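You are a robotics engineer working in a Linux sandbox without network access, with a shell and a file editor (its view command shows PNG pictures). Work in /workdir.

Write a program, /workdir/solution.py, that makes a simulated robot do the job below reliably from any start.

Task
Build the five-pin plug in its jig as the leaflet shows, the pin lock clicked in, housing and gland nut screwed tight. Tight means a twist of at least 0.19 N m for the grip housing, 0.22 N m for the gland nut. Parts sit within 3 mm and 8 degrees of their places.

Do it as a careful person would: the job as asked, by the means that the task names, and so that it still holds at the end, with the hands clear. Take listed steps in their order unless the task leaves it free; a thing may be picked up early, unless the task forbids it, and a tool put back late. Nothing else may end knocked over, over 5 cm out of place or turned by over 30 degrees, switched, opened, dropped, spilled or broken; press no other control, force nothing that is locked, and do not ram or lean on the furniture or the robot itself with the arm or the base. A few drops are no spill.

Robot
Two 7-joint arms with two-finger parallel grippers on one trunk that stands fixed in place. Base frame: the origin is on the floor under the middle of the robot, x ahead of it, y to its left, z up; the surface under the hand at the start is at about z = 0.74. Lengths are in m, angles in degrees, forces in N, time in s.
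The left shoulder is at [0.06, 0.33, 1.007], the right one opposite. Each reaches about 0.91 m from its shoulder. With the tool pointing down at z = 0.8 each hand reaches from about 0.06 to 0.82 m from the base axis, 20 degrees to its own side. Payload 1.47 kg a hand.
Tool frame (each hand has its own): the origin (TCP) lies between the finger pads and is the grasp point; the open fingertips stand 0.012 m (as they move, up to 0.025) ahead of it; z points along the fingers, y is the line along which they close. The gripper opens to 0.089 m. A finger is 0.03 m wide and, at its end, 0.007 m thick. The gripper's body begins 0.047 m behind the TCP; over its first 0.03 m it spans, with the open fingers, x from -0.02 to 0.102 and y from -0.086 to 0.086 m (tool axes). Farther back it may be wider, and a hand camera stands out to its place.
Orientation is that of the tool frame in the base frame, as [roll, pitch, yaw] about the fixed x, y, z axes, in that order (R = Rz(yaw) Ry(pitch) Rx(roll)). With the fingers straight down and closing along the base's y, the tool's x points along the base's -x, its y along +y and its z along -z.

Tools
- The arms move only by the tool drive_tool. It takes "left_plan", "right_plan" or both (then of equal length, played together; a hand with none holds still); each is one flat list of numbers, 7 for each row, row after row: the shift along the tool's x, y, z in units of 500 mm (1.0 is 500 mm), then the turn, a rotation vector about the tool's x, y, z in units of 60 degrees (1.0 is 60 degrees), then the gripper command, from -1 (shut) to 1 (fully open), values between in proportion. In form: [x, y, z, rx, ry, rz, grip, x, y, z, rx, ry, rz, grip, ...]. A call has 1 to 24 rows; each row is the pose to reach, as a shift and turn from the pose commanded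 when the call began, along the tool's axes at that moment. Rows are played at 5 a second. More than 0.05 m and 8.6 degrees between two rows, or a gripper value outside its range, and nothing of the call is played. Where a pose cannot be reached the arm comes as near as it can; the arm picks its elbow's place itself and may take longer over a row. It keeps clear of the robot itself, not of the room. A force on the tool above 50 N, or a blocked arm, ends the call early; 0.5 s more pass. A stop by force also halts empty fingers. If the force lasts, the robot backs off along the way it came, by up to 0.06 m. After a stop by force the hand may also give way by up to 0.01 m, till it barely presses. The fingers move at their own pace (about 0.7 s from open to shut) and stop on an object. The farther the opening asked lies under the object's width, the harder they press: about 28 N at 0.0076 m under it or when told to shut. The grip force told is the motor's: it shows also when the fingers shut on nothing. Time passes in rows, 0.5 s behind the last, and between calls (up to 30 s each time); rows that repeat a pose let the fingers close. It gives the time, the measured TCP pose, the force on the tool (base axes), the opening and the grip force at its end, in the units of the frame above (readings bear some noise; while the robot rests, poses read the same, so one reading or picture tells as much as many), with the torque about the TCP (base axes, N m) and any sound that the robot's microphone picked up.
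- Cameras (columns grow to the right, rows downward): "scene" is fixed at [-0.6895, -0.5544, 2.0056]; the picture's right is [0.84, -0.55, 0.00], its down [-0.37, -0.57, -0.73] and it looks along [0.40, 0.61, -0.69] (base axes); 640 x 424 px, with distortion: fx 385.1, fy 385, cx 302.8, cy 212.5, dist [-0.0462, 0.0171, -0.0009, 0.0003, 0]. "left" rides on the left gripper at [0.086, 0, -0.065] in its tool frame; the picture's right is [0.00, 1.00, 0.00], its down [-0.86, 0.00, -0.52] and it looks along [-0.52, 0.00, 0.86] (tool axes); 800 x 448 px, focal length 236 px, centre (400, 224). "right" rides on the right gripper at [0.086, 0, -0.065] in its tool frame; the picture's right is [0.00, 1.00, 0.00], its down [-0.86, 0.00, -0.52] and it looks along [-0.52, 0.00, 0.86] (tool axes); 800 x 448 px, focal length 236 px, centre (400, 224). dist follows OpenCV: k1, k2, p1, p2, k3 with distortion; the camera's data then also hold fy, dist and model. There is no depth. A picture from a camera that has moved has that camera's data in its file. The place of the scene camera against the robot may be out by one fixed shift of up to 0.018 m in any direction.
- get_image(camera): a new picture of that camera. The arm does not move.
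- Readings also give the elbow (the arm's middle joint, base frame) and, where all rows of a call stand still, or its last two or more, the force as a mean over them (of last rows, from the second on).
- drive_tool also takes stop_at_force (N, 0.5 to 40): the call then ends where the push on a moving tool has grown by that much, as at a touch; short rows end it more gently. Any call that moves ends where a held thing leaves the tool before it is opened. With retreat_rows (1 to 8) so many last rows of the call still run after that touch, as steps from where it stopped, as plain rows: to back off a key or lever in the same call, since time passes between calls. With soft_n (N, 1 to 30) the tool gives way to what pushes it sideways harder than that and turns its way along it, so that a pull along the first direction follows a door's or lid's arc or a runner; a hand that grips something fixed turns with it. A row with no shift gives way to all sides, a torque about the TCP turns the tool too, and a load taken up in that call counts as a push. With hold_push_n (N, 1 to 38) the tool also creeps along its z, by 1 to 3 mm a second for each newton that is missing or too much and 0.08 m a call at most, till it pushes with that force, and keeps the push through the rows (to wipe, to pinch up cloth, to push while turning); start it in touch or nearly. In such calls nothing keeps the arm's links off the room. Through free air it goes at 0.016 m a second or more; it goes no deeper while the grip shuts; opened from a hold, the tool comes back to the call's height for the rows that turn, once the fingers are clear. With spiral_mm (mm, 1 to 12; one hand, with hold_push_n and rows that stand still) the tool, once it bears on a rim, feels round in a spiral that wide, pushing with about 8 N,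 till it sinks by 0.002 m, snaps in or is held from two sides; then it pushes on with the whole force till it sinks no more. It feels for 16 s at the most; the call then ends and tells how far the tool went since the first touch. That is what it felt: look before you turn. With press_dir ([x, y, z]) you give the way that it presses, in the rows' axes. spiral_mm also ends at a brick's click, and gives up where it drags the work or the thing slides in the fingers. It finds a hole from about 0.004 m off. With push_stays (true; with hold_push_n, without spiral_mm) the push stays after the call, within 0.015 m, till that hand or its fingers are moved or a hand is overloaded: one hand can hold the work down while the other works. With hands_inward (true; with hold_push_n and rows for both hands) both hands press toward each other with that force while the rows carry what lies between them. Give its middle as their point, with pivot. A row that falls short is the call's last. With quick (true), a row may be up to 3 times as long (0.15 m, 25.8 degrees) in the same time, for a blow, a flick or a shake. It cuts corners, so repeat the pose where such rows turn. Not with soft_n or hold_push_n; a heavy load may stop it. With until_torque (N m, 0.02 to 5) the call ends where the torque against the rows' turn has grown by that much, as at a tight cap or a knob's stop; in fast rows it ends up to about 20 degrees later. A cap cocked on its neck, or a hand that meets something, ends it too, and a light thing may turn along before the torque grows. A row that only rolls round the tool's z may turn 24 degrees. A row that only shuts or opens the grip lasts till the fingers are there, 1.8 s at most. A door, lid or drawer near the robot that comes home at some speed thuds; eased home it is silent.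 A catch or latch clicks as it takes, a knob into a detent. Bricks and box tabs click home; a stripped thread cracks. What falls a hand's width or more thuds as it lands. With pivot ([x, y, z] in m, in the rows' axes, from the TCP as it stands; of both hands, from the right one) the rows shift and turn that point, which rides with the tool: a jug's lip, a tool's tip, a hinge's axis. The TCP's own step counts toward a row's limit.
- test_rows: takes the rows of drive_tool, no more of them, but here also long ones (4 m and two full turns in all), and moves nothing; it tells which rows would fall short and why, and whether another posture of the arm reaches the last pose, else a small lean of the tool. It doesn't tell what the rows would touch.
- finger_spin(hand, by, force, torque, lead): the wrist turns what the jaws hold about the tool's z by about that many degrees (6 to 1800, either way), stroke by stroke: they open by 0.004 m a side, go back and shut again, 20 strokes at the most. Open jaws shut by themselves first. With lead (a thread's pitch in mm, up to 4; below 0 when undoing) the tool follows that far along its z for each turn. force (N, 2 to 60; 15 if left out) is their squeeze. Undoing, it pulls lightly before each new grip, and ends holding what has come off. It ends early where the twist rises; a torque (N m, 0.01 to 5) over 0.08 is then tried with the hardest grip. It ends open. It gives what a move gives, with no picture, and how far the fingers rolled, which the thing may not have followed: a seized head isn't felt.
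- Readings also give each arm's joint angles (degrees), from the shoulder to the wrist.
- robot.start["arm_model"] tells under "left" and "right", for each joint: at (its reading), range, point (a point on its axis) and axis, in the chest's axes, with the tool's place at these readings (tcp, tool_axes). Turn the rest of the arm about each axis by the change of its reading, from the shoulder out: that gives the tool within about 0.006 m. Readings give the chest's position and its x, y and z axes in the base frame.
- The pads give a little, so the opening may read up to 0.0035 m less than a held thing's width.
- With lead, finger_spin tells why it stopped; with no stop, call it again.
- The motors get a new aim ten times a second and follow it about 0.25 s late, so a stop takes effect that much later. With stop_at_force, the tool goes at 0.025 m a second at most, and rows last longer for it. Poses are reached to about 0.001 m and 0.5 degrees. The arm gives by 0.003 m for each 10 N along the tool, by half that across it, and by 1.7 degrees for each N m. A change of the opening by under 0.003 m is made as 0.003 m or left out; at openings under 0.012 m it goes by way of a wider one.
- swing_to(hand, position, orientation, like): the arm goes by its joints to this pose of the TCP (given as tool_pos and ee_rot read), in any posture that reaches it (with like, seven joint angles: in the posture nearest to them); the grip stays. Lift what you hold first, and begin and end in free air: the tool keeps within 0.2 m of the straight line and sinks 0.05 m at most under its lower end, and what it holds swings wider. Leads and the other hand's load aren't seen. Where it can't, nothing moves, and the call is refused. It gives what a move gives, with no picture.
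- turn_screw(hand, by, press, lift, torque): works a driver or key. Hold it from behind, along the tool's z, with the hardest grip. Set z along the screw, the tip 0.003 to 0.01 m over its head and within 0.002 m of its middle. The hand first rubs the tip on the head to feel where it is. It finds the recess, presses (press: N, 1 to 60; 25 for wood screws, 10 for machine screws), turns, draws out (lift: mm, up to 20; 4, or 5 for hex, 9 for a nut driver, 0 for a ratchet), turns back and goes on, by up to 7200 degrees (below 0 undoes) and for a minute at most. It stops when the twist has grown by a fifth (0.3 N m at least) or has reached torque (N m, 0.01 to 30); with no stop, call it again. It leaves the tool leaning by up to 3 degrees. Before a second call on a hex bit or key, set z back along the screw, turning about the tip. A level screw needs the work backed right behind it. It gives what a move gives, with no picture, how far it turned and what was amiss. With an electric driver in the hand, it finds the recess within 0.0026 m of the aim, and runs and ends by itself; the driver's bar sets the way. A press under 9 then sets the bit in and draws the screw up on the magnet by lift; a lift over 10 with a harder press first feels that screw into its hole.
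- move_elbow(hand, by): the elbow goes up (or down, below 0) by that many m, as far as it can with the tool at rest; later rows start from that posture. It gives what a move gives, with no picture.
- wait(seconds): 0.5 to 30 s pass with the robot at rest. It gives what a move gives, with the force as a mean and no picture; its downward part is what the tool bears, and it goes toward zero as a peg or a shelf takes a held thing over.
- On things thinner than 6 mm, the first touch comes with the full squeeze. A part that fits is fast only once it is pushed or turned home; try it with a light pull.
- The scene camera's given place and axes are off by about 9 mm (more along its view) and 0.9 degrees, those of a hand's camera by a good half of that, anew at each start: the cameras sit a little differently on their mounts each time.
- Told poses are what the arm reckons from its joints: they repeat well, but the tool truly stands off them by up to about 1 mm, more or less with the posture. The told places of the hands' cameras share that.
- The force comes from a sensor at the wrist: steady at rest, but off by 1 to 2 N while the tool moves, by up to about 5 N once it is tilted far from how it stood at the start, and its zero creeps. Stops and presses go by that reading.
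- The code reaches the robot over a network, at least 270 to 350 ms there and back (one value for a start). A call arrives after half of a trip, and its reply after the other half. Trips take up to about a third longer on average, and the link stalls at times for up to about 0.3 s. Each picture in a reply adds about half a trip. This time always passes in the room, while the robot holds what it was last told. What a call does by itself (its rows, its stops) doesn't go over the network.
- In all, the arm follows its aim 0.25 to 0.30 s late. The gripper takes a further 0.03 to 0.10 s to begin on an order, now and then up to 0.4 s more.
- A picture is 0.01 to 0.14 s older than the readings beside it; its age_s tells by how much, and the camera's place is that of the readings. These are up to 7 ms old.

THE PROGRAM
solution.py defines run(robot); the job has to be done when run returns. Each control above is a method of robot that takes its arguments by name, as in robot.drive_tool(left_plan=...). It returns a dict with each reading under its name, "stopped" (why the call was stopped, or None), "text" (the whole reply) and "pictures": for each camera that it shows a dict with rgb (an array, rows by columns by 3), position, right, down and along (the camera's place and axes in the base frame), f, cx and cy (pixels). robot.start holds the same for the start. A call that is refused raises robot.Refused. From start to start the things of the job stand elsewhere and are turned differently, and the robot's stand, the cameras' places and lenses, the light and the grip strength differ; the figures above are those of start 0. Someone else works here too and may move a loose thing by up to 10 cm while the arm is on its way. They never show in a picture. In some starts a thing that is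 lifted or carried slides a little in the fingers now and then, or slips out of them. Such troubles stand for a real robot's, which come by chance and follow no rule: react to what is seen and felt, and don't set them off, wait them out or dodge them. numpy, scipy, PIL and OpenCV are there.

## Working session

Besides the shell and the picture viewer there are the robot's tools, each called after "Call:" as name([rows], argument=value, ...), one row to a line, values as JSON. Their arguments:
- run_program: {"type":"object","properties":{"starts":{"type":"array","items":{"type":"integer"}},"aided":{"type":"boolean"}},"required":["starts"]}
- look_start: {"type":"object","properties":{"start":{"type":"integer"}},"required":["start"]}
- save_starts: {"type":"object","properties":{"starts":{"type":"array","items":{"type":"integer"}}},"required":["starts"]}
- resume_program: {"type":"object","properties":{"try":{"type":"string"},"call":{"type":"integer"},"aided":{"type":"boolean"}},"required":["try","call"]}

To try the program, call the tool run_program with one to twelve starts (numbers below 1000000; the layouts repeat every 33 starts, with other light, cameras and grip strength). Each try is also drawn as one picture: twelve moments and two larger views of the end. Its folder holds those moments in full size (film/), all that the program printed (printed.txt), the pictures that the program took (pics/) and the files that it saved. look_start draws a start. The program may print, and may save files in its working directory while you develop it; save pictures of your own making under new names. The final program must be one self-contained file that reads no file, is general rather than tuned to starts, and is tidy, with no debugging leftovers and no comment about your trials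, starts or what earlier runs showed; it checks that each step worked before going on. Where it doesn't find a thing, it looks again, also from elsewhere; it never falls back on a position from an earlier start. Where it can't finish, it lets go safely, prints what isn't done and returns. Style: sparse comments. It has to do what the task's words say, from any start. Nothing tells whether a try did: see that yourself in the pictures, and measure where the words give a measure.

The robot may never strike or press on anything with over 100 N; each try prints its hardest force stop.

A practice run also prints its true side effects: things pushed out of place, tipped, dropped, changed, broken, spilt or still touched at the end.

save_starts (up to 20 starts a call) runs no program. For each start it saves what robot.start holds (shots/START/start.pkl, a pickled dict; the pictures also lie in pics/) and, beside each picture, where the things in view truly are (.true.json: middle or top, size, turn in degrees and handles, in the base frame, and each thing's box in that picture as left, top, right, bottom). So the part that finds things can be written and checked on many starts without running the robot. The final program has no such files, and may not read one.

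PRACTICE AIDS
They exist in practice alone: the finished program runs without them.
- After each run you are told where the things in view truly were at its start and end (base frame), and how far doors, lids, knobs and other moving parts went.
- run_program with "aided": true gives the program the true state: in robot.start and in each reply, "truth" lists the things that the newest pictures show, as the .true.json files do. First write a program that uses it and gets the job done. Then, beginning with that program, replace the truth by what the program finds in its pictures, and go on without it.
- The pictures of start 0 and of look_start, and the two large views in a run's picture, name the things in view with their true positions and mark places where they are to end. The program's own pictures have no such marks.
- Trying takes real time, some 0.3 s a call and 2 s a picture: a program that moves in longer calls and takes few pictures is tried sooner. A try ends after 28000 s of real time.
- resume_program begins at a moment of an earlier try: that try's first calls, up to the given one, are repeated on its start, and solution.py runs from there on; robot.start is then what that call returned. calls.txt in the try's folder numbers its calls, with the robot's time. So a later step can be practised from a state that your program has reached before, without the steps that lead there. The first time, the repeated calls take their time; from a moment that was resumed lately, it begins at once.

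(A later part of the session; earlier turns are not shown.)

```bash
cd /workdir; sed -n 1,290p src/f_job.py
```

```text
# ---------------------------------------------------------------- the job

SEAT = TABLE + 12
JIG_TOP = TABLE + 34
PIN_TOPS = SEAT + 82
NECK = SEAT + 155
TWIST = 0.35
SURVEY = ((440, 360), (620, 360), (620, 100), (440, 100))
WIDER_SURVEY = ((340, 200), (500, 560), (690, 480), (700, 230), (520, -40))


class Part:
    """A part and its seat: a spot on a base part or the jig, and the height of its foot above all, on the rim and home.

    step: the spacing of tries; key: its turn against the base, if that matters; hidden: up to where it is covered;
    slack: how far above home it counts as in.
    """

    def __init__(self, shape, base, spot, clear, entry, home, step, key=None, hidden=0, slack=5):
        self.shape, self.base, self.spot, self.step, self.key, self.hidden = shape, base, spot, step, key, hidden
        self.name, self.is_pin = shape.name, shape in (PIN, EARTH)
        self.clear, self.entry, self.home, self.slack = clear, entry, home, slack
        self.lowest = max(home, PIN_TOPS + 3 - shape.low) if self.is_pin else home

    def seated(self, base):
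        return frame(turn(z=bearing(base[:3, 0]) + (self.key or 0)), np.r_[apply(base, self.spot)[:2], self.home])

    def goal(self, base, z):
        pose = self.seated(base)
        key = None if self.key is None else bearing(pose[:3, 0])
        return Goal(np.r_[pose[:2, 3], z], key, lift=self.clear + 8 - z, pitch_limit=62)


FRONT_SHELL = Part(SHELL, None, 12 * UP, JIG_TOP, JIG_TOP, SEAT, 1.4, key=180, hidden=JIG_TOP + 2)
PINS = [Part(shape, FRONT_SHELL, hole + 58 * UP, PIN_TOPS, SEAT + 58, PIN_TOPS - shape.height, 1.8, hidden=SEAT + 69)
        for shape, hole in zip((EARTH, PIN, PIN, PIN, PIN), PIN_CIRCLE)]
PIN_LOCK = Part(LOCK, FRONT_SHELL, 60 * UP, PIN_TOPS, PIN_TOPS, SEAT + 62, 0.9, key=0, hidden=SEAT + 66, slack=4)
GRIP_HOUSING = Part(HOUSING, FRONT_SHELL, 60 * UP, SEAT + 101, SEAT + 68, SEAT + 58, 1.4)
CORD_SEAL = Part(SEAL, GRIP_HOUSING, 105 * UP, NECK, NECK, NECK - 10, 1.1, hidden=NECK + 1)
CLAMP_RING = Part(RING, GRIP_HOUSING, 105 * UP, NECK + 11, NECK + 11, NECK, 0.9)
GLAND_NUT = Part(NUT, GRIP_HOUSING, 105 * UP, NECK + 14, NECK + 14, NECK - 4, 1.2, slack=10)
LOOSE = (FRONT_SHELL, PIN_LOCK, GRIP_HOUSING, CORD_SEAL, CLAMP_RING, GLAND_NUT)


class Job:
    def __init__(self, robot):
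        self.link = Link(robot)
        self.arms = [Arm(self.link, side) for side in ('left', 'right')]
        self.bench = self.map = None
        self.placed, self.slots, self.set_down, self.misses = {}, {}, set(), []

    def use(self, arm):
        for other in self.arms:
            if other is not arm:
                other.park(self.bench)
        return arm

    def nearest(self, point):
        return min(self.arms, key=lambda arm: np.hypot(*(point - arm.shoulder)[:2]) + arm.sign)

    @property
    def main(self):
        return self.nearest(self.bench.jig[:3, 3])

    # ---- finding things

    def survey(self, stops=SURVEY):
        views = []
        for arm in sorted(self.arms, key=lambda arm: arm.parked):
            self.use(arm).parked = False
            arm.grip(88.7)
            for x, y in stops:
                way = arm.unwound(ways_at((x, y * arm.sign, 1030), 180, -25))
                if self.bench is None:
                    arm.go(way, 5.0)
                else:
                    arm.travel(way, self.bench, 5.0)
                views.append(arm.look())
            if self.bench is None:
                arm.go(arm.unwound(ways_at((440, 400 * arm.sign, 1050), 180)), 5.0)
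        return views

    def chart(self, views):
        self.map = BenchMap(views)
        (jig, a), (rack, b), (leaflet, c) = (self.map.footprint(110, 130), self.map.footprint(38, 196),
                                             self.map.footprint(50, 420, open_back=True))
        if min(a, b, c) < 0.5:
            raise Trouble('the jig, the pin rack or the leaflet was not found')
        self.bench = Bench(jig, rack, leaflet @ frame(origin=(-27, 0, 0)))
        self.bench.things.update({pin: rack @ frame(origin=(0, 30 * slot - 60, 6)) for slot, pin in enumerate(PINS)})

    def calibrate(self, arm, far_views):
        """Solves for the camera's true mount and the jig's place, as this arm reckons it."""
        self.use(arm)
        jig, sights = self.bench.jig, []
        azimuth = bearing(jig[:3, 3] - arm.shoulder)
        for roll, pitch, distance in ((-30, 20, 110), (-105, 0, 90), (-180, -20, 110), (-180, 0, 150), (-255, 0, 90), (-330, 0, 100)):
            way = viewpoint(arm, self.bench, jig[:3, 3] + 34 * UP, [azimuth + roll], pitch=pitch, distance=distance)
            arm.travel(way, self.bench, 5.0)
            view = arm.look()
            starts = [jig] + [frame(jig[:3, :3], pose[:3, 3]) for _, pose in locate([view], JIG, jig[:3, 3])[:2]]
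            sights.append((view, *max((fit([view], JIG, start, AFLOAT, (8, 6, 4, 3, 2)) for start in starts), key=second)))
        for _ in range(2):
            views, good = [sight[0] for sight in sights], [(view, seen) for view, seen, share in sights if share > 0.5]
            if len(good) < 4:
                raise Trouble(f'the {arm.side} camera could not be calibrated on the jig')
            arm.mount, arm.jig = solve_mount(arm.told_mount, good, jig)
            for view in views + far_views:
                view.renew()
            sights = [(view, *fit([view], JIG, arm.jig, AFLOAT)) for view in views[:6] + far_views]

    def get_ready(self):
        self.bench = None
        for arm in sorted(self.arms, key=lambda arm: -arm.sign * arm.pose[1, 3]):
            arm.park()
        views = self.survey()
        self.chart(views)
        for arm in self.arms[::-1]:
            self.calibrate(arm, [view for view in views if view.arm is arm])
        self.chart(views)
        self.bench.jig = frame(self.main.jig[:3, :3], np.mean([arm.jig[:3, 3] for arm in self.arms], axis=0))
        for part in LOOSE:
            self.note(views, part)

    def look_round(self, arm, point, yaws=(-70, 70), skip=None):
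        self.use(arm).grip(70)
        views = []
        for yaw in bearing(point - arm.shoulder) + 180 + np.array(yaws):
            arm.travel(viewpoint(arm, self.bench, point, [yaw], skip, distance=75), self.bench, 5.0)
            views.append(arm.look())
        return views

    def sort_pins(self):
        """Finds each pin in the rack and tells the earth pin by its green band."""
        rack = self.bench.rack[:3, 3]
        views = self.look_round(self.nearest(rack), rack + 75 * UP, (-150, -60))
        shift = frame(origin=onto_brass(views, [self.bench.things[pin] for pin in PINS], 14)[0])
        found = []
        for pin in PINS:
            pose = shift @ self.bench.things[pin]
            step, cover = onto_brass(views, [pose], 4)
            pose[:3, 3] += step
            found.append((np.mean([view.banded(pose) for view in views]), cover, pose))
        earth = max(found, key=first)
        if min(map(second, found)) < 0.75 or earth[0] < 0.15:
            raise Trouble('the five pins were not made out in the rack')
        self.slots = dict(zip(PINS, [row[2] for row in sorted(found, key=lambda row: row is not earth)]))
        self.bench.rack = shift @ self.bench.rack
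        self.bench.things.update(self.slots)

    def candidates(self, views, part, near=None):
        """Likely poses of a loose part, leaving out the places of other things."""
        found = []
        for score, pose in locate(views, part.shape, near):
            middle = apply(pose, part.shape.middle)
            if score > 0.45 and self.bench.clearance(ways_at([middle]), np.zeros((1, 3)), part)[0][0] > 0:
                found.append((score, pose))
        return found

    def note(self, views, part):
        """Notes the likeliest place of a loose part; true if there is one."""
        def merit(row):
            score, pose = row
            misses = sum(other is part and np.linalg.norm(place - pose[:3, 3]) < 20 for other, place in self.misses)
            return score + 0.06 * (abs(tilt_of(pose) - part.shape.rests[0]) < 1) - 0.15 * misses

        found = self.candidates(views, part)
        if found:
            self.bench.things[part] = max(found, key=merit)[1]
        return bool(found)

    def search(self, part):
        """Looks for a part on the plug, in the rack and all over the bench."""
        if self.on_plug(part):
            return
        if part.is_pin:
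            top = apply(self.slots[part], 70 * UP)
            if onto_brass(self.look_round(self.nearest(top), top, (-150, -60)), [self.slots[part]], 3)[1] > 0.8:
                self.bench.things[part] = self.slots[part]
                return
        views = []
        for stops in (SURVEY, WIDER_SURVEY):
            views += self.survey(stops)
            self.map = BenchMap(views)
            for other in LOOSE:
                if other is not part and other not in self.placed:
                    self.note(views, other)
            if self.note(views, part):
                return
        raise Trouble(f'the {part.name} was not found')

    def on_plug(self, part):
        """Looks at a seat from two sides and notes its part as placed or as standing on the rim; false if it is not there."""
        shape, arm = part.shape, self.main
        home = part.seated(self.base_of(arm, part))
        starts = [frame(origin=UP * lift) @ home for lift in np.arange(0, (part.entry - part.home) * (not part.is_pin) + 3, 4)]
        self.bench.things[part] = starts[-1]
        views = self.look_round(arm, apply(home, UP * (shape.height - 5)), skip=part)
        del self.bench.things[part]
        results = [fit(views, shape, home, (1, 1, 1, 0.5, 0.5, 3), (3, 2, 1.5), floor=part.hidden)]
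        results += [fit(views, shape, start, (3, 3, 3, 4, 4, 5), (6, 4, 3, 2, 1.5), floor=part.hidden) for start in starts]
        pose, share = max(results, key=lambda row: row[1] + 0.1 * (row is results[0]))
        colour = min(view.coloured(shape, pose, part.hidden) for view in views)
        if share < 0.3 or colour < 0.7:
            return False
        self.bench.things[part] = pose
        if abs(pose[2, 3] - part.home) < part.slack and tilt_of(pose) < 5:
            self.settle(part, pose, arm)
        return True

    def racked(self, part):
        return part.is_pin and tilt_of(self.bench.things[part]) < 20

    def inspect(self, view, part):
        """Finds a loose part in a close view; true if it is there."""
        shape, believed = part.shape, self.bench.things[part]
        if self.racked(part):
            return onto_brass([view], [believed], 3)[1] > 0.7
        results = []
        for start in [believed] + [pose for _, pose in self.candidates([view], part, believed[:3, 3])[:5]]:
            pose, share = fit([view], shape, start)
            if shape.holes and tilt_of(pose) < 20:
                pose, green = key_turned([view], pose, shape.holes[0][1])
                pose, share = fit([view], shape, pose)
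                share *= min(1, green / 0.15)
            results.append((share + (view.overlap(shape, pose) or 0) + 0.05 * (abs(tilt_of(pose) - tilt_of(believed)) < 10), pose))
        score, self.bench.things[part] = max(results, key=first)
        return score > 1.05

    # ---- taking and putting down

    def free_spots(self, near):
        """Bare places on the bench that the arms reach with ease, the handiest first."""
        spots = self.map.grid[::5, ::5].reshape(-1, 3)
        room = cv2.distanceTransform((self.map.bare > 0.9).astype(np.uint8), cv2.DIST_L2, 5)[::5, ::5].ravel() * self.map.CELL
        for part, pose in self.bench.things.items():
            room = np.minimum(room, part.shape.distance(unapply(pose, spots)))
        ways = ways_at(spots + 50 * UP, -180)
        cost = np.hypot(*(spots - near)[:, :2].T) + 8 * np.maximum(95 - room, 0) + 3 * np.maximum(430 - spots[:, 0], 0)
        cost += sum(3 * np.maximum(arm.posture(ways)[0] - 540, 0) for arm in (self.main, self.nearest(near)))
        chosen = []
        for spot in spots[np.argsort(cost + 1e4 * (room < 50))[:300]]:
            if all(np.linalg.norm(spot - other) > 70 for other in chosen):
                chosen.append(spot)
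        return chosen[:3]

    def resting_goals(self, shape, near, tilts):
        """Goals on the bench, each with the pose it leads to; a lying part's head points at the robot, more or less."""
        spots = self.free_spots(near)
        for tilt, spot, swing in itertools.product(tilts, spots, (0, 50, -50, 100, -100)):
            toward = bearing(self.nearest(spot).shoulder - spot) + swing
            if tilt % 180 or not swing:
                pose = shape.resting(spot, tilt, toward)
                yield Goal(pose[:3, 3], toward if tilt % 180 else None, tilt), pose

    def direct_grasp(self, part, pose, arms):
        if tilt_of(pose) < 20 or part.is_pin:
            return choose_grasp(arms, self.bench, part, pose, part.goal(self.base_of(arms[0], part), part.lowest), final=True)

    def plan(self, part, arms, aside):
        """A grasp and where to put the part down (None if it goes straight into the plug), or None."""
        pose = self.bench.things[part]
        direct = None if aside else self.direct_grasp(part, pose, arms)
        if direct and (direct.cost < 45 or part in self.set_down or part.is_pin):
            return direct, None
        tilts = [tilt for tilt in sorted(part.shape.rests) if tilt == 0 or (tilt < 180 and tilt_of(pose) > 20)]
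        for goal, rest in self.resting_goals(part.shape, pose[:3, 3], tilts):
            grasp = choose_grasp(arms, self.bench, part, pose, goal)
            if grasp and (aside or not goal.tilt or self.can_be_raised(part, rest)):
                return grasp, goal
        return direct and (direct, None)

    def can_be_raised(self, part, pose):
        if part.is_pin:
            return self.direct_grasp(part, pose, self.arms)
        return choose_grasp(self.arms, self.bench, part, pose, Goal(np.r_[apply(pose, part.shape.middle)[:2], TABLE]))

    def pick(self, part, grasp, aside):
        """Takes a part; gives the arm and where to put it down, or None if the part is not where it was."""
        shape, things, racked = part.shape, self.bench.things, self.racked(part)
        arm, believed = self.use(grasp.arm), things[part]
        arm.grip(max(opening_for(grasp.width), 60))
        arm.travel(viewpoint(arm, self.bench, apply(believed, grasp.taken), grasp.way[3] + np.array([-70, 70]), part, distance=100),
                   self.bench, 5.0)
        views = [arm.look()]
        if not self.inspect(views[0], part):
            self.misses.append((part, believed[:3, 3]))
            del things[part]
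```

```bash
cd /workdir; sed -n 291,530p src/f_job.py
```

```text
            return None
        seen = things[part]
        moved = np.linalg.norm(seen[:3, 3] - believed[:3, 3]) > 15 or abs(tilt_of(seen) - tilt_of(believed)) > 20
        choice = not moved and self.plan(part, [arm], aside)
        if not choice:
            return None
        grasp, goal = choice
        arm.grip(opening_for(grasp.width))
        arm.travel(raised(grasp.way, HOVER), self.bench)
        views.append(arm.look())
        pose = frame(origin=onto_brass(views, [seen], 4)[0]) @ seen if racked else seen
        pose, _ = fit(views, shape, pose, (3, 3, 1, 0.7, 0.7, 3), (3, 2, 1.5), floor=TABLE + 40 * racked)
        if not racked and fit(views[1:], shape, pose, (0.01,) * 6, (1.5,))[1] < 0.25:
            return None
        way = grasp.way.copy()
        way[:3] += apply(pose, grasp.taken) - apply(seen, grasp.taken)
        way[3] += wrap(bearing(pose[:3, 2]) - bearing(seen[:3, 2])) if 30 < tilt_of(pose) < 150 else 0
        arm.go(raised(way, HOVER), 0.8)
        if arm.feel(way, 6, 5) and arm.way[2] > way[2] + 3:
            raise Trouble(f'the fingers met something above the {part.name}')
        arm.grip(grasp.width - 10)
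        if not arm.holds() or not -5.5 < arm.opening - grasp.width < 3:
            raise Trouble(f'the {part.name} was not gripped')
        held = np.linalg.inv(arm.pose) @ pose
        held[1, 3] -= apply(held, grasp.taken)[1]
        del things[part]
        arm.load = part, held
        arm.go(raised(way, HOVER if racked else 30), step=10)
        return arm, goal

    def in_hand(self, arm, view):
        """Follows the held part as it slides down or swivels between the pads."""
        part, held = arm.load
        pose, axes = view.tool @ held, tool_axes(arm.way[3])
        pads = apply(view.tool, UP * (fingertip(arm.opening) - 7))
        kept, share = fit([view], part.shape, pose, (0.3, 0.4, 0.5, 0.3, 0.4, 0.3), (1.5, 1.5), axes, pivot=pads)
        best = share + 0.12, kept
        for drop, swivel in ((0, 0), (-4, 0), (4, 0), (8, 0), (12, 0), (16, 0), (0, 8), (0, -8)):
            spin = turn(*axes[:, 1] * swivel)
            start = frame(spin, pads - spin @ pads - drop * UP) @ pose
            slid, met = fit([view], part.shape, start, (0.3, 0.4, 4, 0.3, 4, 0.3), (5, 3, 2, 1.5), axes, pivot=pads)
            shift = slid[:3, 3] - pose[:3, 3]
            # Glints on a pin mimic small shifts, and things seldom slide upward.
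            if not part.is_pin or abs(shift[2]) > 3 or abs(shift).max() > 7:
                best = max(best, (met - 0.12 * (shift[2] > 2), slid), key=first)
        arm.load = part, np.linalg.inv(view.tool) @ best[1]

    def put_down(self, arm, goals):
        part, shape = arm.load[0], arm.load[0].shape
        for goal in goals:
            way, cost = choose_place(arm, self.bench, part, arm.load[1], arm.opening, goal)
            if np.isfinite(cost):
                break
        else:
            raise Trouble(f'no room to put the {part.name} down')
        arm.travel(raised(way, 25), self.bench)
        self.in_hand(arm, arm.look())
        way = goal.way_near(arm.load[1], way)
        arm.go(raised(way, 15))
        arm.feel(raised(way, -8), 3)
        pose, tilt = arm.pose @ arm.load[1], min(shape.rests, key=lambda tilt: abs(tilt - goal.tilt))
        arm.release(arm.opening + 12)
        self.bench.things[part] = shape.resting(apply(pose, shape.middle), tilt, bearing(pose[:3, 2] if tilt % 180 else pose[:3, 0]))
        self.set_down.add(part)
        arm.withdraw(45)

    # ---- putting in

    def settle(self, part, pose, arm):
        self.placed[part] = np.linalg.inv(arm.jig) @ pose
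        self.bench.things[part] = self.bench.jig @ self.placed[part]

    def base_of(self, arm, part):
        return arm.jig if part.base is None else arm.jig @ self.placed[part.base]

    def line_up(self, arm, part, way):
        """Looks at the held part and its seat together; gives the way that brings the part home."""
        view = arm.look()
        self.in_hand(arm, view)
        view.hide(part.shape, view.tool @ arm.load[1])
        base = self.base_of(arm, part)
        shape, floor = (JIG, 0) if part.base is None else (part.base.shape, JIG_TOP + 2)
        seen, share = fit([view], shape, base, (0.7, 0.7, 0.3, 0.1, 0.1, 0.1), (2, 1.5), floor=floor)
        return part.goal(seen if share > 0.35 else base, part.home).way_near(arm.load[1], way)

    def insert(self, arm, part):
        """Lowers a part into its seat, trying around it while it stands on the rim, and lets go."""
        way, cost = choose_place(arm, self.bench, part, arm.load[1], arm.opening, part.goal(self.base_of(arm, part), part.lowest))
        if not np.isfinite(cost):
            raise Trouble(f'the {part.name} cannot be put in with this grasp')
        arm.travel(raised(way, part.clear + 12 - part.lowest), self.bench)
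        over, clear = part.entry + 3 - part.home, part.clear - part.home
        for offsets in search_pattern(part.step):
            aim = self.line_up(arm, part, way)
            depth, done = -3, part.slack
            if part.is_pin:
                depth = max(0, PIN_TOPS + 2.5 - apply(tool_frame(aim), hand_points(arm.opening))[:, 2].min())
                done = over - 14
            arm.go(raised(aim, clear + 5), 1.0)
            if part.clear == part.entry or not arm.feel(raised(aim, over + 1), 4, 5):
                for x, y, twist in offsets:
                    way = aim + ways_at(turn(z=aim[3]) @ [x, y, 0], 0 if part.key is None else twist)
                    arm.go(raised(way, over), 0.8)
                    arm.feel(raised(way, depth), 4, 2.5)
                    if done < arm.way[2] - aim[2] < over - 6:
                        arm.feel(raised(way, depth), 7, 2.5)
                    if arm.way[2] - aim[2] < done:
                        arm.release(arm.opening + 10)
                        return arm.withdraw(25)
                    arm.go(raised(way, over), step=10)
            arm.go(raised(aim, clear + 12), step=10)
        raise Trouble(f'the {part.name} does not go in')

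    def advance(self, part):
        """Takes a part into the plug or to a handier place; if it is hemmed in, moves a neighbour away."""
        middle = apply(self.bench.things[part], part.shape.middle)
        gaps = {other: other.shape.distance(unapply(pose, middle)) for other, pose in self.bench.things.items()
                if other in LOOSE and other is not part and other not in self.placed}
        for moved in [part] + [other for other in sorted(gaps, key=gaps.get) if gaps[other] < 110]:
            choice = self.plan(moved, self.arms, moved is not part)
            if choice:
                arm, goal = self.pick(moved, choice[0], moved is not part) or (None, None)
                if goal:
                    self.put_down(arm, [goal])
                elif arm:
                    self.insert(arm, part)
                return
        raise Trouble(f'the {part.name} cannot be reached')

    def put_in(self, part):
        try:
            for _ in range(10):
                if part not in self.bench.things:
                    self.search(part)
                if part in self.placed:
                    return
                self.advance(part)
            raise Trouble(f'the {part.name} could not be put in')
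        except Trouble:
            self.bench.things.pop(part, None)
            raise

    # ---- clicking and screwing

    def over_plug(self, part, z, opening, lift):
        """Brings the nearer hand over a part of the plug, as upright as its reach allows; gives the way down at z."""
        arm = self.use(self.main)
        arm.grip(opening)
        axis = (arm.jig @ self.placed[part])[:2, 3]
        yaw = bearing(np.r_[axis, 0] - arm.shoulder) + 180

        def upright(height):
            ways = arm.unwound(ways_at((*axis, height), yaw, -np.arange(0, 15, 0.5)))
            return ways[np.argmax(arm.strain(ways) <= 1)]

        arm.travel(upright(z + lift), self.bench, 0.8)
        return arm, upright(z)

    def click_lock(self):
        """Presses on the lock's stem with shut fingers till it is heard to snap in."""
        arm, way = self.over_plug(FRONT_SHELL, PIN_LOCK.home + LOCK.height + fingertip(0) - 8, 0, 28)
        if not arm.feel(way, 3):
            raise Trouble('the stem of the pin lock was not felt')
        for force in (14, 20, 25, 30):
            if not self.link.snapped:
                arm.stay(6, hold_push_n=force)
        arm.go(raised(way, 28), 2.0, 15)
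        if not self.link.snapped:
            raise Trouble('the pin lock did not click')

    def tighten(self, part, grip, lead, foot):
        """Screws a part down till it holds the twist; the fingertips take it at grip over its foot, which ends at foot."""
        shape = part.shape
        width = 2 * shape.radius_at(np.mean(shape.zone))
        arm, way = self.over_plug(part, part.home + grip + fingertip(width), width + 18, shape.height - grip + 12)
        if arm.feel(way, 6, 5):
            raise Trouble(f'the fingers met something beside the {part.name}')
        tight = any(arm.spin(720, lead, TWIST) for _ in range(3))
        arm.withdraw(10)
        pose = arm.jig @ self.placed[part]
        pose[2, 3] = foot
        views = self.look_round(arm, apply(pose, UP * (shape.height - 10)), skip=part)
        pose, share = fit(views, shape, pose, (2, 2, 3, 0.3, 0.3, 0.1))
        if not tight or share < 0.3 or abs(pose[2, 3] - foot) > 2.5:
            raise Trouble(f'the {part.name} is not screwed down tight')
        self.settle(part, pose, arm)

    # ---- the leaflet's steps

    def steps(self):
        def putting_in(*parts):
            return [(f'putting in the {part.name}', partial(self.put_in, part)) for part in parts]

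        return [('finding the things', self.get_ready), ('finding the pins', self.sort_pins),
                *putting_in(FRONT_SHELL, *PINS, PIN_LOCK), ('clicking the pin lock in', self.click_lock),
                *putting_in(GRIP_HOUSING),
                ('tightening the grip housing', partial(self.tighten, GRIP_HOUSING, 52, 4, NECK - HOUSING.height)),
                *putting_in(CORD_SEAL, CLAMP_RING, GLAND_NUT),
                ('tightening the gland nut', partial(self.tighten, GLAND_NUT, 6, 3, NECK - 14))]

    def recover(self):
        """Lifts the hands clear after a mishap and puts down what they still hold."""
        for arm in self.arms:
            if arm.load is None and arm.holds():
                arm.release(arm.opening + 10)
            if not arm.parked:
                arm.line(raised(arm.way, max(40, TABLE + 140 - arm.way[2])), 15)
            if arm.load:
                part = arm.load[0]
                tilts = sorted(part.shape.rests + (60,) * part.is_pin, key=lambda tilt: abs(tilt - tilt_of(arm.pose @ arm.load[1])))
                self.put_down(arm, map(first, self.resting_goals(part.shape, arm.way[:3], tilts)))

    def attempt(self, name, step):
        for failures in range(6):
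            try:
                if failures:
                    self.recover()
                step()
                return True
            except Trouble as trouble:
                print(f'While {name}: {trouble}')
        return False

    def run(self):
        steps = self.steps()
        while steps and self.attempt(*steps[0]):
            steps.pop(0)
        if steps:
            print('Not done:', ', '.join(name for name, _ in steps))
            with suppress(Trouble):
                self.recover()
        for arm in self.arms:
            with suppress(Trouble):
                arm.park(self.bench)


def run(robot):
    Job(robot).run()
```

```bash
cd /workdir; cat devrun.py lab.py offl.py cover.py cover2.py t8.py ev.sh lg.sh edit.py
```

```text
"""dev wrapper: runs the core with logging"""
import sys,time,traceback,pickle
sys.path.insert(0,'/workdir')
import lab
from lab import *
from hook import Spy
LOG=open('dev.txt','w',buffering=1)
quiet=None
ORDER=[FRONT_SHELL,*PINS,PIN_LOCK,GRIP_HOUSING,CORD_SEAL,CLAMP_RING,GLAND_NUT]
def log(*a): print(*a,file=LOG)
def run(robot,patch=None):
    spy=Spy(robot); job=Job(spy)
    def tnow(): return spy.last['time']
    lab.print=lambda *a:(log('!!!',*a),print(*a))
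    def truth_err(shape,pose):
        tr=spy.log[-1]['truth'] if spy.log else None
        if not tr: return ''
        c=[(np.linalg.norm(apply(true_pose(t),shape.middle)-apply(pose,shape.middle)),t) for t in tr if t['name']==shape.name.replace('earth','green-banded earth')]
        if not c: return 'no truth'
        t=min(c,key=first)[1]; tp=true_pose(t)
        k=wrap(bearing(pose[:3,0])-bearing(tp[:3,0])) if shape.holes and t['tilt']<20 else wrap(bearing(pose[:3,2])-t['yaw']) if 30<t['tilt']<150 else 0
        return f"err{np.round(apply(pose,shape.middle)-apply(tp,shape.middle),1)} key{k:.1f} truetilt {t['tilt']}"
    oc=Link.call
    def call(s,control,**kw):
        r=oc(s,control,**kw)
        if control!='get_image':
            h=kw.get('hand') or ('left' if 'left_plan' in kw else 'right')
            opts={k:v for k,v in kw.items() if not k.endswith('_plan') and k not in('hand','position','orientation','like')}
            extra={k:v for k,v in r.items() if not k.startswith(('left','right','chest','stopped')) and k not in('text','time','truth','pictures','stopped')}
            a=job.arms[h=='right']
            log(f"      . t{r['time']} {h[0]} {control[:5]} n{len(kw.get(h+'_plan',[]))//7} {opts or ''} {np.round(a.way,1)} F{r[h+'_force']} Mz{r[h+'_moment'][2]} w{a.opening:.1f} g{r[h+'_grip_force']} q{','.join(str(round(x)) for x in r[h+'_joint angles'])} {extra or ''} {(r['stopped'] or '').replace('the force on the tool changed by as much as was asked','TOUCH')[:110]}")
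        return r
    Link.call=call
    of=lab.fit
    def fit_(views,shape,pose,*a,**kw):
        p,s=of(views,shape,pose,*a,**kw)
        if quiet is not None: quiet.append(s)
        else: log(f"    fit {shape.name} v{len(views)} #{len(spy.log)-1} share {s:.2f} at {np.round(p[:3,3],1)} moved {np.round(apply(p,shape.middle)-apply(pose,shape.middle),1)} tilt {tilt_of(p):.1f} x{bearing(p[:3,0]):.1f}",truth_err(shape,p) if shape.name in NAMES or shape is EARTH else '')
        spy.log[-1].setdefault('fits',[]).append((shape.name,p,s,views[-1].camera,len(views)))
        return p,s
    lab.fit=fit_
    def trace(cls,name,show=lambda *a,**k:''):
        f=getattr(cls,name)
        def g(s,*a,**k):
            log(f"  > t{tnow()} {name} {show(s,*a,**k)}"); spy.tag=name
            return f(s,*a,**k)
        setattr(cls,name,g)
    for n in ('survey','calibrate','click_lock','tighten','sort_pins','recover'): trace(Job,n)
    trace(Job,'pick',lambda s,p,*a:f"{p.name} {np.round(s.bench.things[p][:3,3])} tilt {tilt_of(s.bench.things[p]):.0f}")
    trace(Job,'put_down',lambda s,arm,goals:f"{arm.load[0].name}")
    trace(Job,'put_in',lambda s,p:f"=========== {p.name}")
    trace(Job,'insert',lambda s,arm,p:p.name); trace(Job,'on_plug',lambda s,p:p.name)
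    op=Job.on_plug
    def op_(s,p):
        r=op(s,p); spy.log[-1]['on_plug']=(ORDER.index(p),r,p in s.placed,p.seated(s.base_of(s.main,p)))
        log('  > ONPLUG',p.name,r,'placed' if p in s.placed else 'NOT PLACED'); return r
    Job.on_plug=op_
    oc2=View.coloured
    def col(s,*a):
        r=oc2(s,*a); log(f'    colour {r:.2f}'); return r
    View.coloured=col
    ob=lab.onto_brass
    def ob_(v,p,span):
        r=ob(v,p,span); log('    brass',len(v),len(p),r[0][:2],round(float(r[1]),2)); return r
    lab.onto_brass=ob_
    osm=lab.solve_mount
    def sm(t,sights,jig):
        m,j=osm(t,sights,jig); log('  > MOUNT',len(sights),(np.linalg.inv(t)@m)[:3,3],rotation_of((np.linalg.inv(t)@m)[:3,:3]),j[:3,3],round(bearing(j[:3,0]),2)); return m,j
    lab.solve_mount=sm
    oi=Job.in_hand
    def ih(s,arm,view):
        shape=arm.load[0].shape; before=truth_err(shape,view.tool@arm.load[1]); h0=arm.load[1]
        global quiet
        quiet=[]; r=oi(s,arm,view); sh,quiet=quiet,None
        r=bool(np.linalg.norm(apply(arm.load[1],shape.middle)-apply(h0,shape.middle))>1.5)
        log(f"  > INHAND {shape.name} slid={r} before {before}",f"after {truth_err(shape,view.tool@arm.load[1])} d{np.round(apply(arm.load[1],shape.middle)-apply(h0,shape.middle),1)} r{rotation_of(arm.load[1][:3,:3]@h0[:3,:3].T)[1]:.1f} shares {sh[0]:.2f} {max(sh[1:]):.2f}")
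        return r
    Job.in_hand=ih
    og=lab.choose_grasp
    def cg(arms,bench,p,pose,goal,*a,**k):
        t=time.time(); g=og(arms,bench,p,pose,goal,*a,**k)
        if g: log(f"    grasp {p.name}:",g and (g.arm.side,np.round(g.way,1),round(g.cost,1),np.round(goal.foot),goal.tilt),f'{time.time()-t:.1f}s')
        return g
    lab.choose_grasp=cg
    if patch: patch(job,spy,log)
    t0=time.time()
    try: job.run()
    except Exception: log(traceback.format_exc()); print(traceback.format_exc()[-200:])
    for a in job.arms:
        d=np.linalg.inv(a.told_mount)@a.mount; log('mount',a.side,d[:3,3],Rotation.from_matrix(d[:3,:3]).as_rotvec(degrees=True),np.median(a.offsets[:12],axis=0) if a.offsets else '')
    log('real',round(time.time()-t0))
    for e in spy.log: e['mount']=job.arms[e['side']=='right'].mount; e['offset']=np.median(job.arms[e['side']=='right'].offsets[:12] or [np.zeros(3)],axis=0)
    spy.save()
import sys,glob,pickle,types,json,time
sys.path.insert(0,'/workdir')
src=''.join(open(f).read() for f in sorted(glob.glob('/workdir/src/[a-z]_*.py')))
open('/tmp/core_all.py','w').write(src)
exec(compile(src,'/tmp/core_all.py','exec'))
from mont import mont
np.set_printoptions(precision=2,suppress=True,linewidth=200)
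CN=Rotation.from_matrix(np.array([[0,1,0],[-0.8558,0,-0.5173],[-0.5173,0,0.8558]]).T).as_matrix()
M0=frame(CN,[86,0,-64.1])
NAMES={'front shell':SHELL,'pin lock':LOCK,'grip housing':HOUSING,'cord seal':SEAL,'clamp ring':RING,'gland nut':NUT,'brass pin':PIN,'green-banded earth pin':EARTH}
def true_pose(t):
    s=NAMES[t['name']]; c=np.array(t['centre'])*1e3
    R=turn(z=t['yaw'])@turn(y=t['tilt']) if t['tilt']>20 else turn(z=t['yaw']-90)
    if s is SHELL and t['tilt']<20: c=c-2*R[:,0]
    return frame(R,c-R@s.middle)
def load(path):
    D=pickle.load(open(path+'/log.pkl','rb'))
    arms={h:types.SimpleNamespace(mount=M0.copy(),gain=np.ones(3,np.float32),side=h) for h in('left','right')}
    V=[]
    for e in D['log']:
        p=e['pic']; h=e['side']
        C=Rotation.from_matrix(np.array([p['right'],p['down'],p['along']]).T).as_matrix()
        tool=frame(C,np.array(p['position'])*1e3)@np.linalg.inv(M0)
        v=View(arms[h],p,tool,e['state'][h+'_width']*1e3); v.tag=e['tag']; v.truth=e['truth']; v.rgb=p['rgb']; v.state=e['state']; V.append(v)
    return V
def truths(V):
    T={}
    for v in V:
        for t in v.truth or []:
            if t['name']!='brass pin': T[t['name']]=t
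    return T
def labels(v):
    im=np.full(v.rgb.shape,90,np.uint8)
    for k,c in (('teal',(110,110,0)),('white',(255,255,255)),('dark',(0,0,0)),('red',(0,0,255)),('brass',(0,220,255))): im[v.masks[k]]=c
    im[~v.free]=im[~v.free]//2+np.uint8([100,0,100])
    return im
def overlay(v,shape,pose,size=400,floor=0,margin=10,meas=False):
    P,px,n,s=v.measure(shape,pose,1.5,floor); uv=v.project(apply(pose,P))
    al=v.project(apply(pose,shape.rings)).reshape(-1,2); al=np.vstack([al,uv])
    lo,hi=al.min(0)-margin,al.max(0)+margin; c=(lo+hi)/2; k=size/max(hi-lo)
    A=np.array([[k,0,size/2-k*c[0]],[0,k,size/2-k*c[1]]])
    im=cv2.warpAffine(v.rgb[:,:,::-1].copy(),A,(size,size),flags=cv2.INTER_CUBIC); im=(255*(im/255.)**0.7).astype(np.uint8)
    e=((uv-px)*n).sum(1)
    for p,ok in zip(uv,(s>4)&(abs(e)<0.8)): cv2.circle(im,tuple(np.round((A@np.r_[p,1])*16).astype(int)),16,(255,80,0) if ok and shape.colour in('white','brass') else (0,255,255) if ok else (255,0,255),-1,cv2.LINE_AA,4)
    return im[::-1,::-1].copy()
def calib(views,jig):
    seeds=[];use=[]
    for v in views:
        g=locate([v],JIG,jig[:3,3])
        if g and g[0][0]>0.5:
            p,q=fit([v],JIG,frame(jig[:3,:3],g[0][1][:3,3]),reaches=(6,4,3,2))
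            if q>0.4: seeds.append(p); use.append(v)
    p,q=fit(use,JIG,jig,seeds=seeds,reaches=(2,2,1.5))
    return p,q,len(use)
def crop(v,p,r=45,size=400):
    p=np.array(p,float); c=v.project(p); d=np.linalg.norm(v.camera[:3,3]-p); k=size/(2*r*v.focal/d)
    A=np.array([[k,0,size/2-k*c[0]],[0,k,size/2-k*c[1]]])
    im=cv2.warpAffine(v.rgb[:,:,::-1].copy(),A,(size,size),flags=cv2.INTER_CUBIC); return (255*(im/255.)**0.6).astype(np.uint8)[::-1,::-1]
def sheet(ims,cols,name='v/m.png'):
    ims=list(ims)+[0*ims[0]]*(-len(ims)%cols)
    cv2.imwrite(name,np.vstack([np.hstack(ims[i:i+cols]) for i in range(0,len(ims),cols)]))
def loadm(path):
    V=load(path); D=pickle.load(open(path+'/log.pkl','rb'))
    for v,e in zip(V,D['log']):
        v.arm.mount=e['mount']@np.linalg.inv(Arm_told)@Arm_told; v.tool=v.tool@M0@np.linalg.inv(Arm_told); v.tool[:3,3]+=e['offset']; v.renew(); v.fits=e.get('fits',[]); v.on_plug=e.get('on_plug')
    return V
Arm_told=frame(turn(y=-31.15) @ turn(z=90), (86, 0, -64.1))
from lab import *
class R:
    Refused=KeyError
    def __init__(s,n): s.start=pickle.load(open(f'/workdir/shots/{n}/start.pkl','rb'))
def job_from_run(run,n):
    V=loadm(run); job=Job(R(n)); job.chart(V[:8])
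    for a in job.arms: a.jig=job.bench.jig
    return job,V
"""offline planner coverage"""
from offl import *
import types
ORDER=[FRONT_SHELL,*PINS,PIN_LOCK,GRIP_HOUSING,CORD_SEAL,CLAMP_RING,GLAND_NUT]
class FArm(Arm):
    way=property(lambda s:s._w.copy()); opening=property(lambda s:s._o)
    pose=property(lambda s:tool_frame(s._w) if hasattr(s,'_w') else np.eye(4))
    def go(s,g,*a,**k): s._w=np.array(g,float)
    def grip(s,o): s._o=o
    def park(s,bench=None):
        if not s.parked: s.travel(s.unwound(ways_at((360,580*s.sign,1050),180+40*s.sign)),bench); s.parked=True
def world(n):
    T=json.load(open(sorted(glob.glob(f'shots/{n}/pics/*scene*.true.json'))[0]))['things']
    for f in glob.glob(f'shots/{n}/pics/*.true.json'): T+=[t for t in json.load(open(f))['things'] if t['name'] not in [u['name'] for u in T]]
    D={t['name']:t for t in T}; job=Job(R(n)); job.arms=[FArm(job.link,s) for s in('left','right')]
    rack=frame(origin=np.r_[np.array(D['green-banded earth pin']['centre'][:2])*1e3,740]); jig=frame(origin=rack[:3,3]-[70,210,0])
    far=max(np.array(D[p.name]['centre'])[0]*1e3+p.shape.radius for p in LOOSE if p.name in D)
    if 'leaflet' in D: t=D['leaflet']; lf=frame(turn(z=t['yaw']+90),[t['centre'][0]*1e3-96,t['centre'][1]*1e3,740])
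    else: lf=frame(origin=[max(far+25,jig[0,3]+170),jig[1,3]-20,740])
    job.bench=Bench(jig,rack,lf)
    for a in job.arms: a.jig=jig; a._w=a.unwound(ways_at((360,580*a.sign,1050),180+40*a.sign)); a._o=88; a.parked=True
    m=BenchMap.__new__(BenchMap); x,y=np.meshgrid(np.arange(220,1060,4.),np.arange(-760,760,4.),indexing='ij'); m.grid=np.stack([x,y,0*x+740],-1)
    m.bare=((job.bench.clearance(ways_at(m.grid.reshape(-1,3)+3*UP),np.zeros((1,3)))[0].reshape(x.shape)>0)&(x>300)&(y>-560)&(x<lf[0,3]+50)).astype(np.float32); job.map=m
    for p,s in zip(PINS,(2,0,1,3,4)): job.bench.things[p]=rack@frame(origin=(0,30*s-60,6))
    for p in LOOSE:
        if p.name in D: job.bench.things[p]=true_pose(D[p.name])
    return job
def do(job,part):
    trail=[]
    def pick(p,grasp,aside):
        arm=job.use(grasp.arm); B=job.bench; pose=B.things[p]; arm.grip(max(opening_for(grasp.width),60))
        arm.travel(viewpoint(arm,B,apply(pose,grasp.taken),grasp.way[3]+np.array([-70,70]),p,distance=100),B)
        grasp,goal=job.plan(p,[arm],aside); arm.grip(opening_for(grasp.width)); arm.travel(raised(grasp.way,HOVER),B)
        arm.load=p,np.linalg.inv(tool_frame(grasp.way))@pose; arm.go(raised(grasp.way,45 if job.racked(p) else 30)); arm.grip(grasp.width); del B.things[p]
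        trail.append(f"{'' if p is part else p.name}{arm.side[0]}{grasp.way[4]:.0f}{'R%.0f'%grasp.way[5] if grasp.way[5] else ''}{'' if grasp.taken[2]==np.mean(p.shape.zone) else 'z'}")
        return arm,goal
    def put_down(arm,goals):
        p,held=arm.load; g=goals[0]; way,c=choose_place(arm,job.bench,p,held,arm.opening,g); assert np.isfinite(c)
        arm.travel(raised(way,25),job.bench); pose=tool_frame(way)@held; arm.load=None; arm.grip(arm.opening+12)
        job.bench.things[p]=p.shape.resting(apply(pose,p.shape.middle),g.tilt,bearing(pose[:3,2] if g.tilt else pose[:3,0])); job.set_down.add(p)
        arm.go(way-45*np.r_[tool_axes(*way[3:5])[:,2],0*way[3:]]); trail[-1]+=f'>{g.tilt:.0f}'
    def insert(arm,p):
        way,c=choose_place(arm,job.bench,p,arm.load[1],arm.opening,p.goal(job.base_of(arm,p),p.lowest)); assert np.isfinite(c)
        arm.travel(raised(way,p.clear+12-p.lowest),job.bench); arm.load=None; job.settle(p,p.seated(job.base_of(arm,p)),arm); trail[-1]+=f'@{way[4]:.0f}'
        arm.go(way-25*np.r_[tool_axes(*way[3:5])[:,2],0*way[3:]])
        arm.look=lambda:0; job.main.look=lambda:0; job.look_round(job.main,apply(job.bench.things[p],UP*(p.shape.height-5)),skip=p)
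    job.pick,job.put_down,job.insert=pick,put_down,insert
    try:
        for _ in range(6):
            if part in job.placed: return True,trail
            job.advance(part)
    except Trouble as e: trail.append(str(e))
    return False,trail
def skip(job,part):
    for a in job.arms: a.load=None
    job.settle(part,part.seated(job.base_of(job.main,part)),job.main)
    if part is GRIP_HOUSING: job.bench.things[part][2,3]=802
if __name__=='__main__':
  for n in eval(sys.argv[1]):
    job=world(n); out=[]; t=time.time()
    for p in ORDER:
        if p in job.bench.things:
            ok,tr=do(job,p)
            if not ok or len(tr)>2 or 'z' in ''.join(tr): out.append(f"{p.name} {'' if ok else 'FAIL'} {' '.join(tr)}")
        else: out.append(p.name+' unseen')
        skip(job,p)
    print(n,round(time.time()-t),out,flush=True)
from cover import *
rng=np.random.default_rng(int(sys.argv[1])); N=int(sys.argv[2]); bad=0
for it in range(N):
    n=int(rng.integers(33)); job=world(n); k=rng.choice([0,1,3,5,6,7,7,8,9,10]); part=ORDER[k]
    for p in ORDER[:k]: skip(job,p)
    if part not in job.bench.things: continue
    o=job.bench.things.pop(part); c=apply(o,part.shape.middle); drop=part.is_pin or rng.random()<0.6
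    while True:
        if drop: f=rng.random(); spot=c*f+(1-f)*job.bench.jig[:3,3]+np.r_[rng.normal(0,50,2),0]; tilt=rng.choice(part.shape.rests)
        else: spot=c+heading(rng.uniform(0,360))*rng.uniform(40,100); tilt=part.shape.rests[0]
        pose=part.shape.resting(spot,tilt,rng.uniform(0,360))
        if job.bench.clearance(ways_at(apply(pose,part.shape.skin)),np.zeros((1,3)))[0].min()>0.5 and spot[0]<800: break
    job.bench.things[part]=pose; t=time.time()
    ok,tr=do(job,part); bad+=not ok
    if not ok or time.time()-t>15: print(n,part.name,'drop' if drop else 'move',np.round(spot[:2]),'jig',job.bench.jig[:2,3],tilt,round(bearing(pose[:3,2])),ok,tr,round(time.time()-t),flush=True)
print('bad',bad,'of',N)
from cover import *
job=world(12)
for p in ORDER[:6]: skip(job,p)
for p in LOOSE[2:]: job.bench.things.pop(p,None)
for d in (78,180,-142):
  pose=LOCK.resting([511,-146],117.6,d); job.bench.things[PIN_LOCK]=pose
  print(pose[:3,3],apply(pose,39*UP))
  for low in (2,-99):
    w,c,_=grasp_ways(LOCK,pose,LOCK.zone,low); print(low,len(w),sorted(set(np.round(w[:,4]*np.where(abs(wrap(w[:,3]-d))<90,1,-1)))))
  print(job.plan(PIN_LOCK,job.arms,False))
#!/bin/bash
# events of runs
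for r in runs/$1*; do echo "== $r $(grep -c TOUCH $r/dev.txt) touches; picks $(grep -c '> t.* pick' $r/dev.txt); $(tail -1 $r/dev.txt)"; grep -E "slid=True|!!!|Error|Trouble|NOT PLACED|> t.* survey|heard" $r/dev.txt | sed 's/ key0.0//g; s/truetilt/tt/g; s/ q[-0-9,]*//' | grep -v "hold_push.*snap" | tr -s ' ' | cut -c1-200 | head -${2:-14}; done
#!/bin/bash
# lg.sh run from-pattern nlines [grep-v pattern]
awk -v p="$2" '$0~p{f=1} f' runs/$1/dev.txt | sed 's/ q[-0-9,]*//; s/stopped in row [0-9]* ([a-z]* hand): //; s/; the commanded.*//; s/.stop_at_force.: /saf/; s/ key0.0//; s/np.float64//' | tr -s ' ' | grep -v -E "${4:-^$}" | cut -c1-190 | head -$3
def sub(p,*pairs):
    s=open(p).read()
    for a,b in pairs:
        assert s.count(a)==1,(p,a,s.count(a))
        s=s.replace(a,b)
    open(p,'w').write(s)
def span(p,a,b,new):
    s=open(p).read(); assert s.count(a)==1,(a,s.count(a)); i=s.index(a); j=s.index(b,i) if b else len(s)
    open(p,'w').write(s[:i]+new+s[j:])
```

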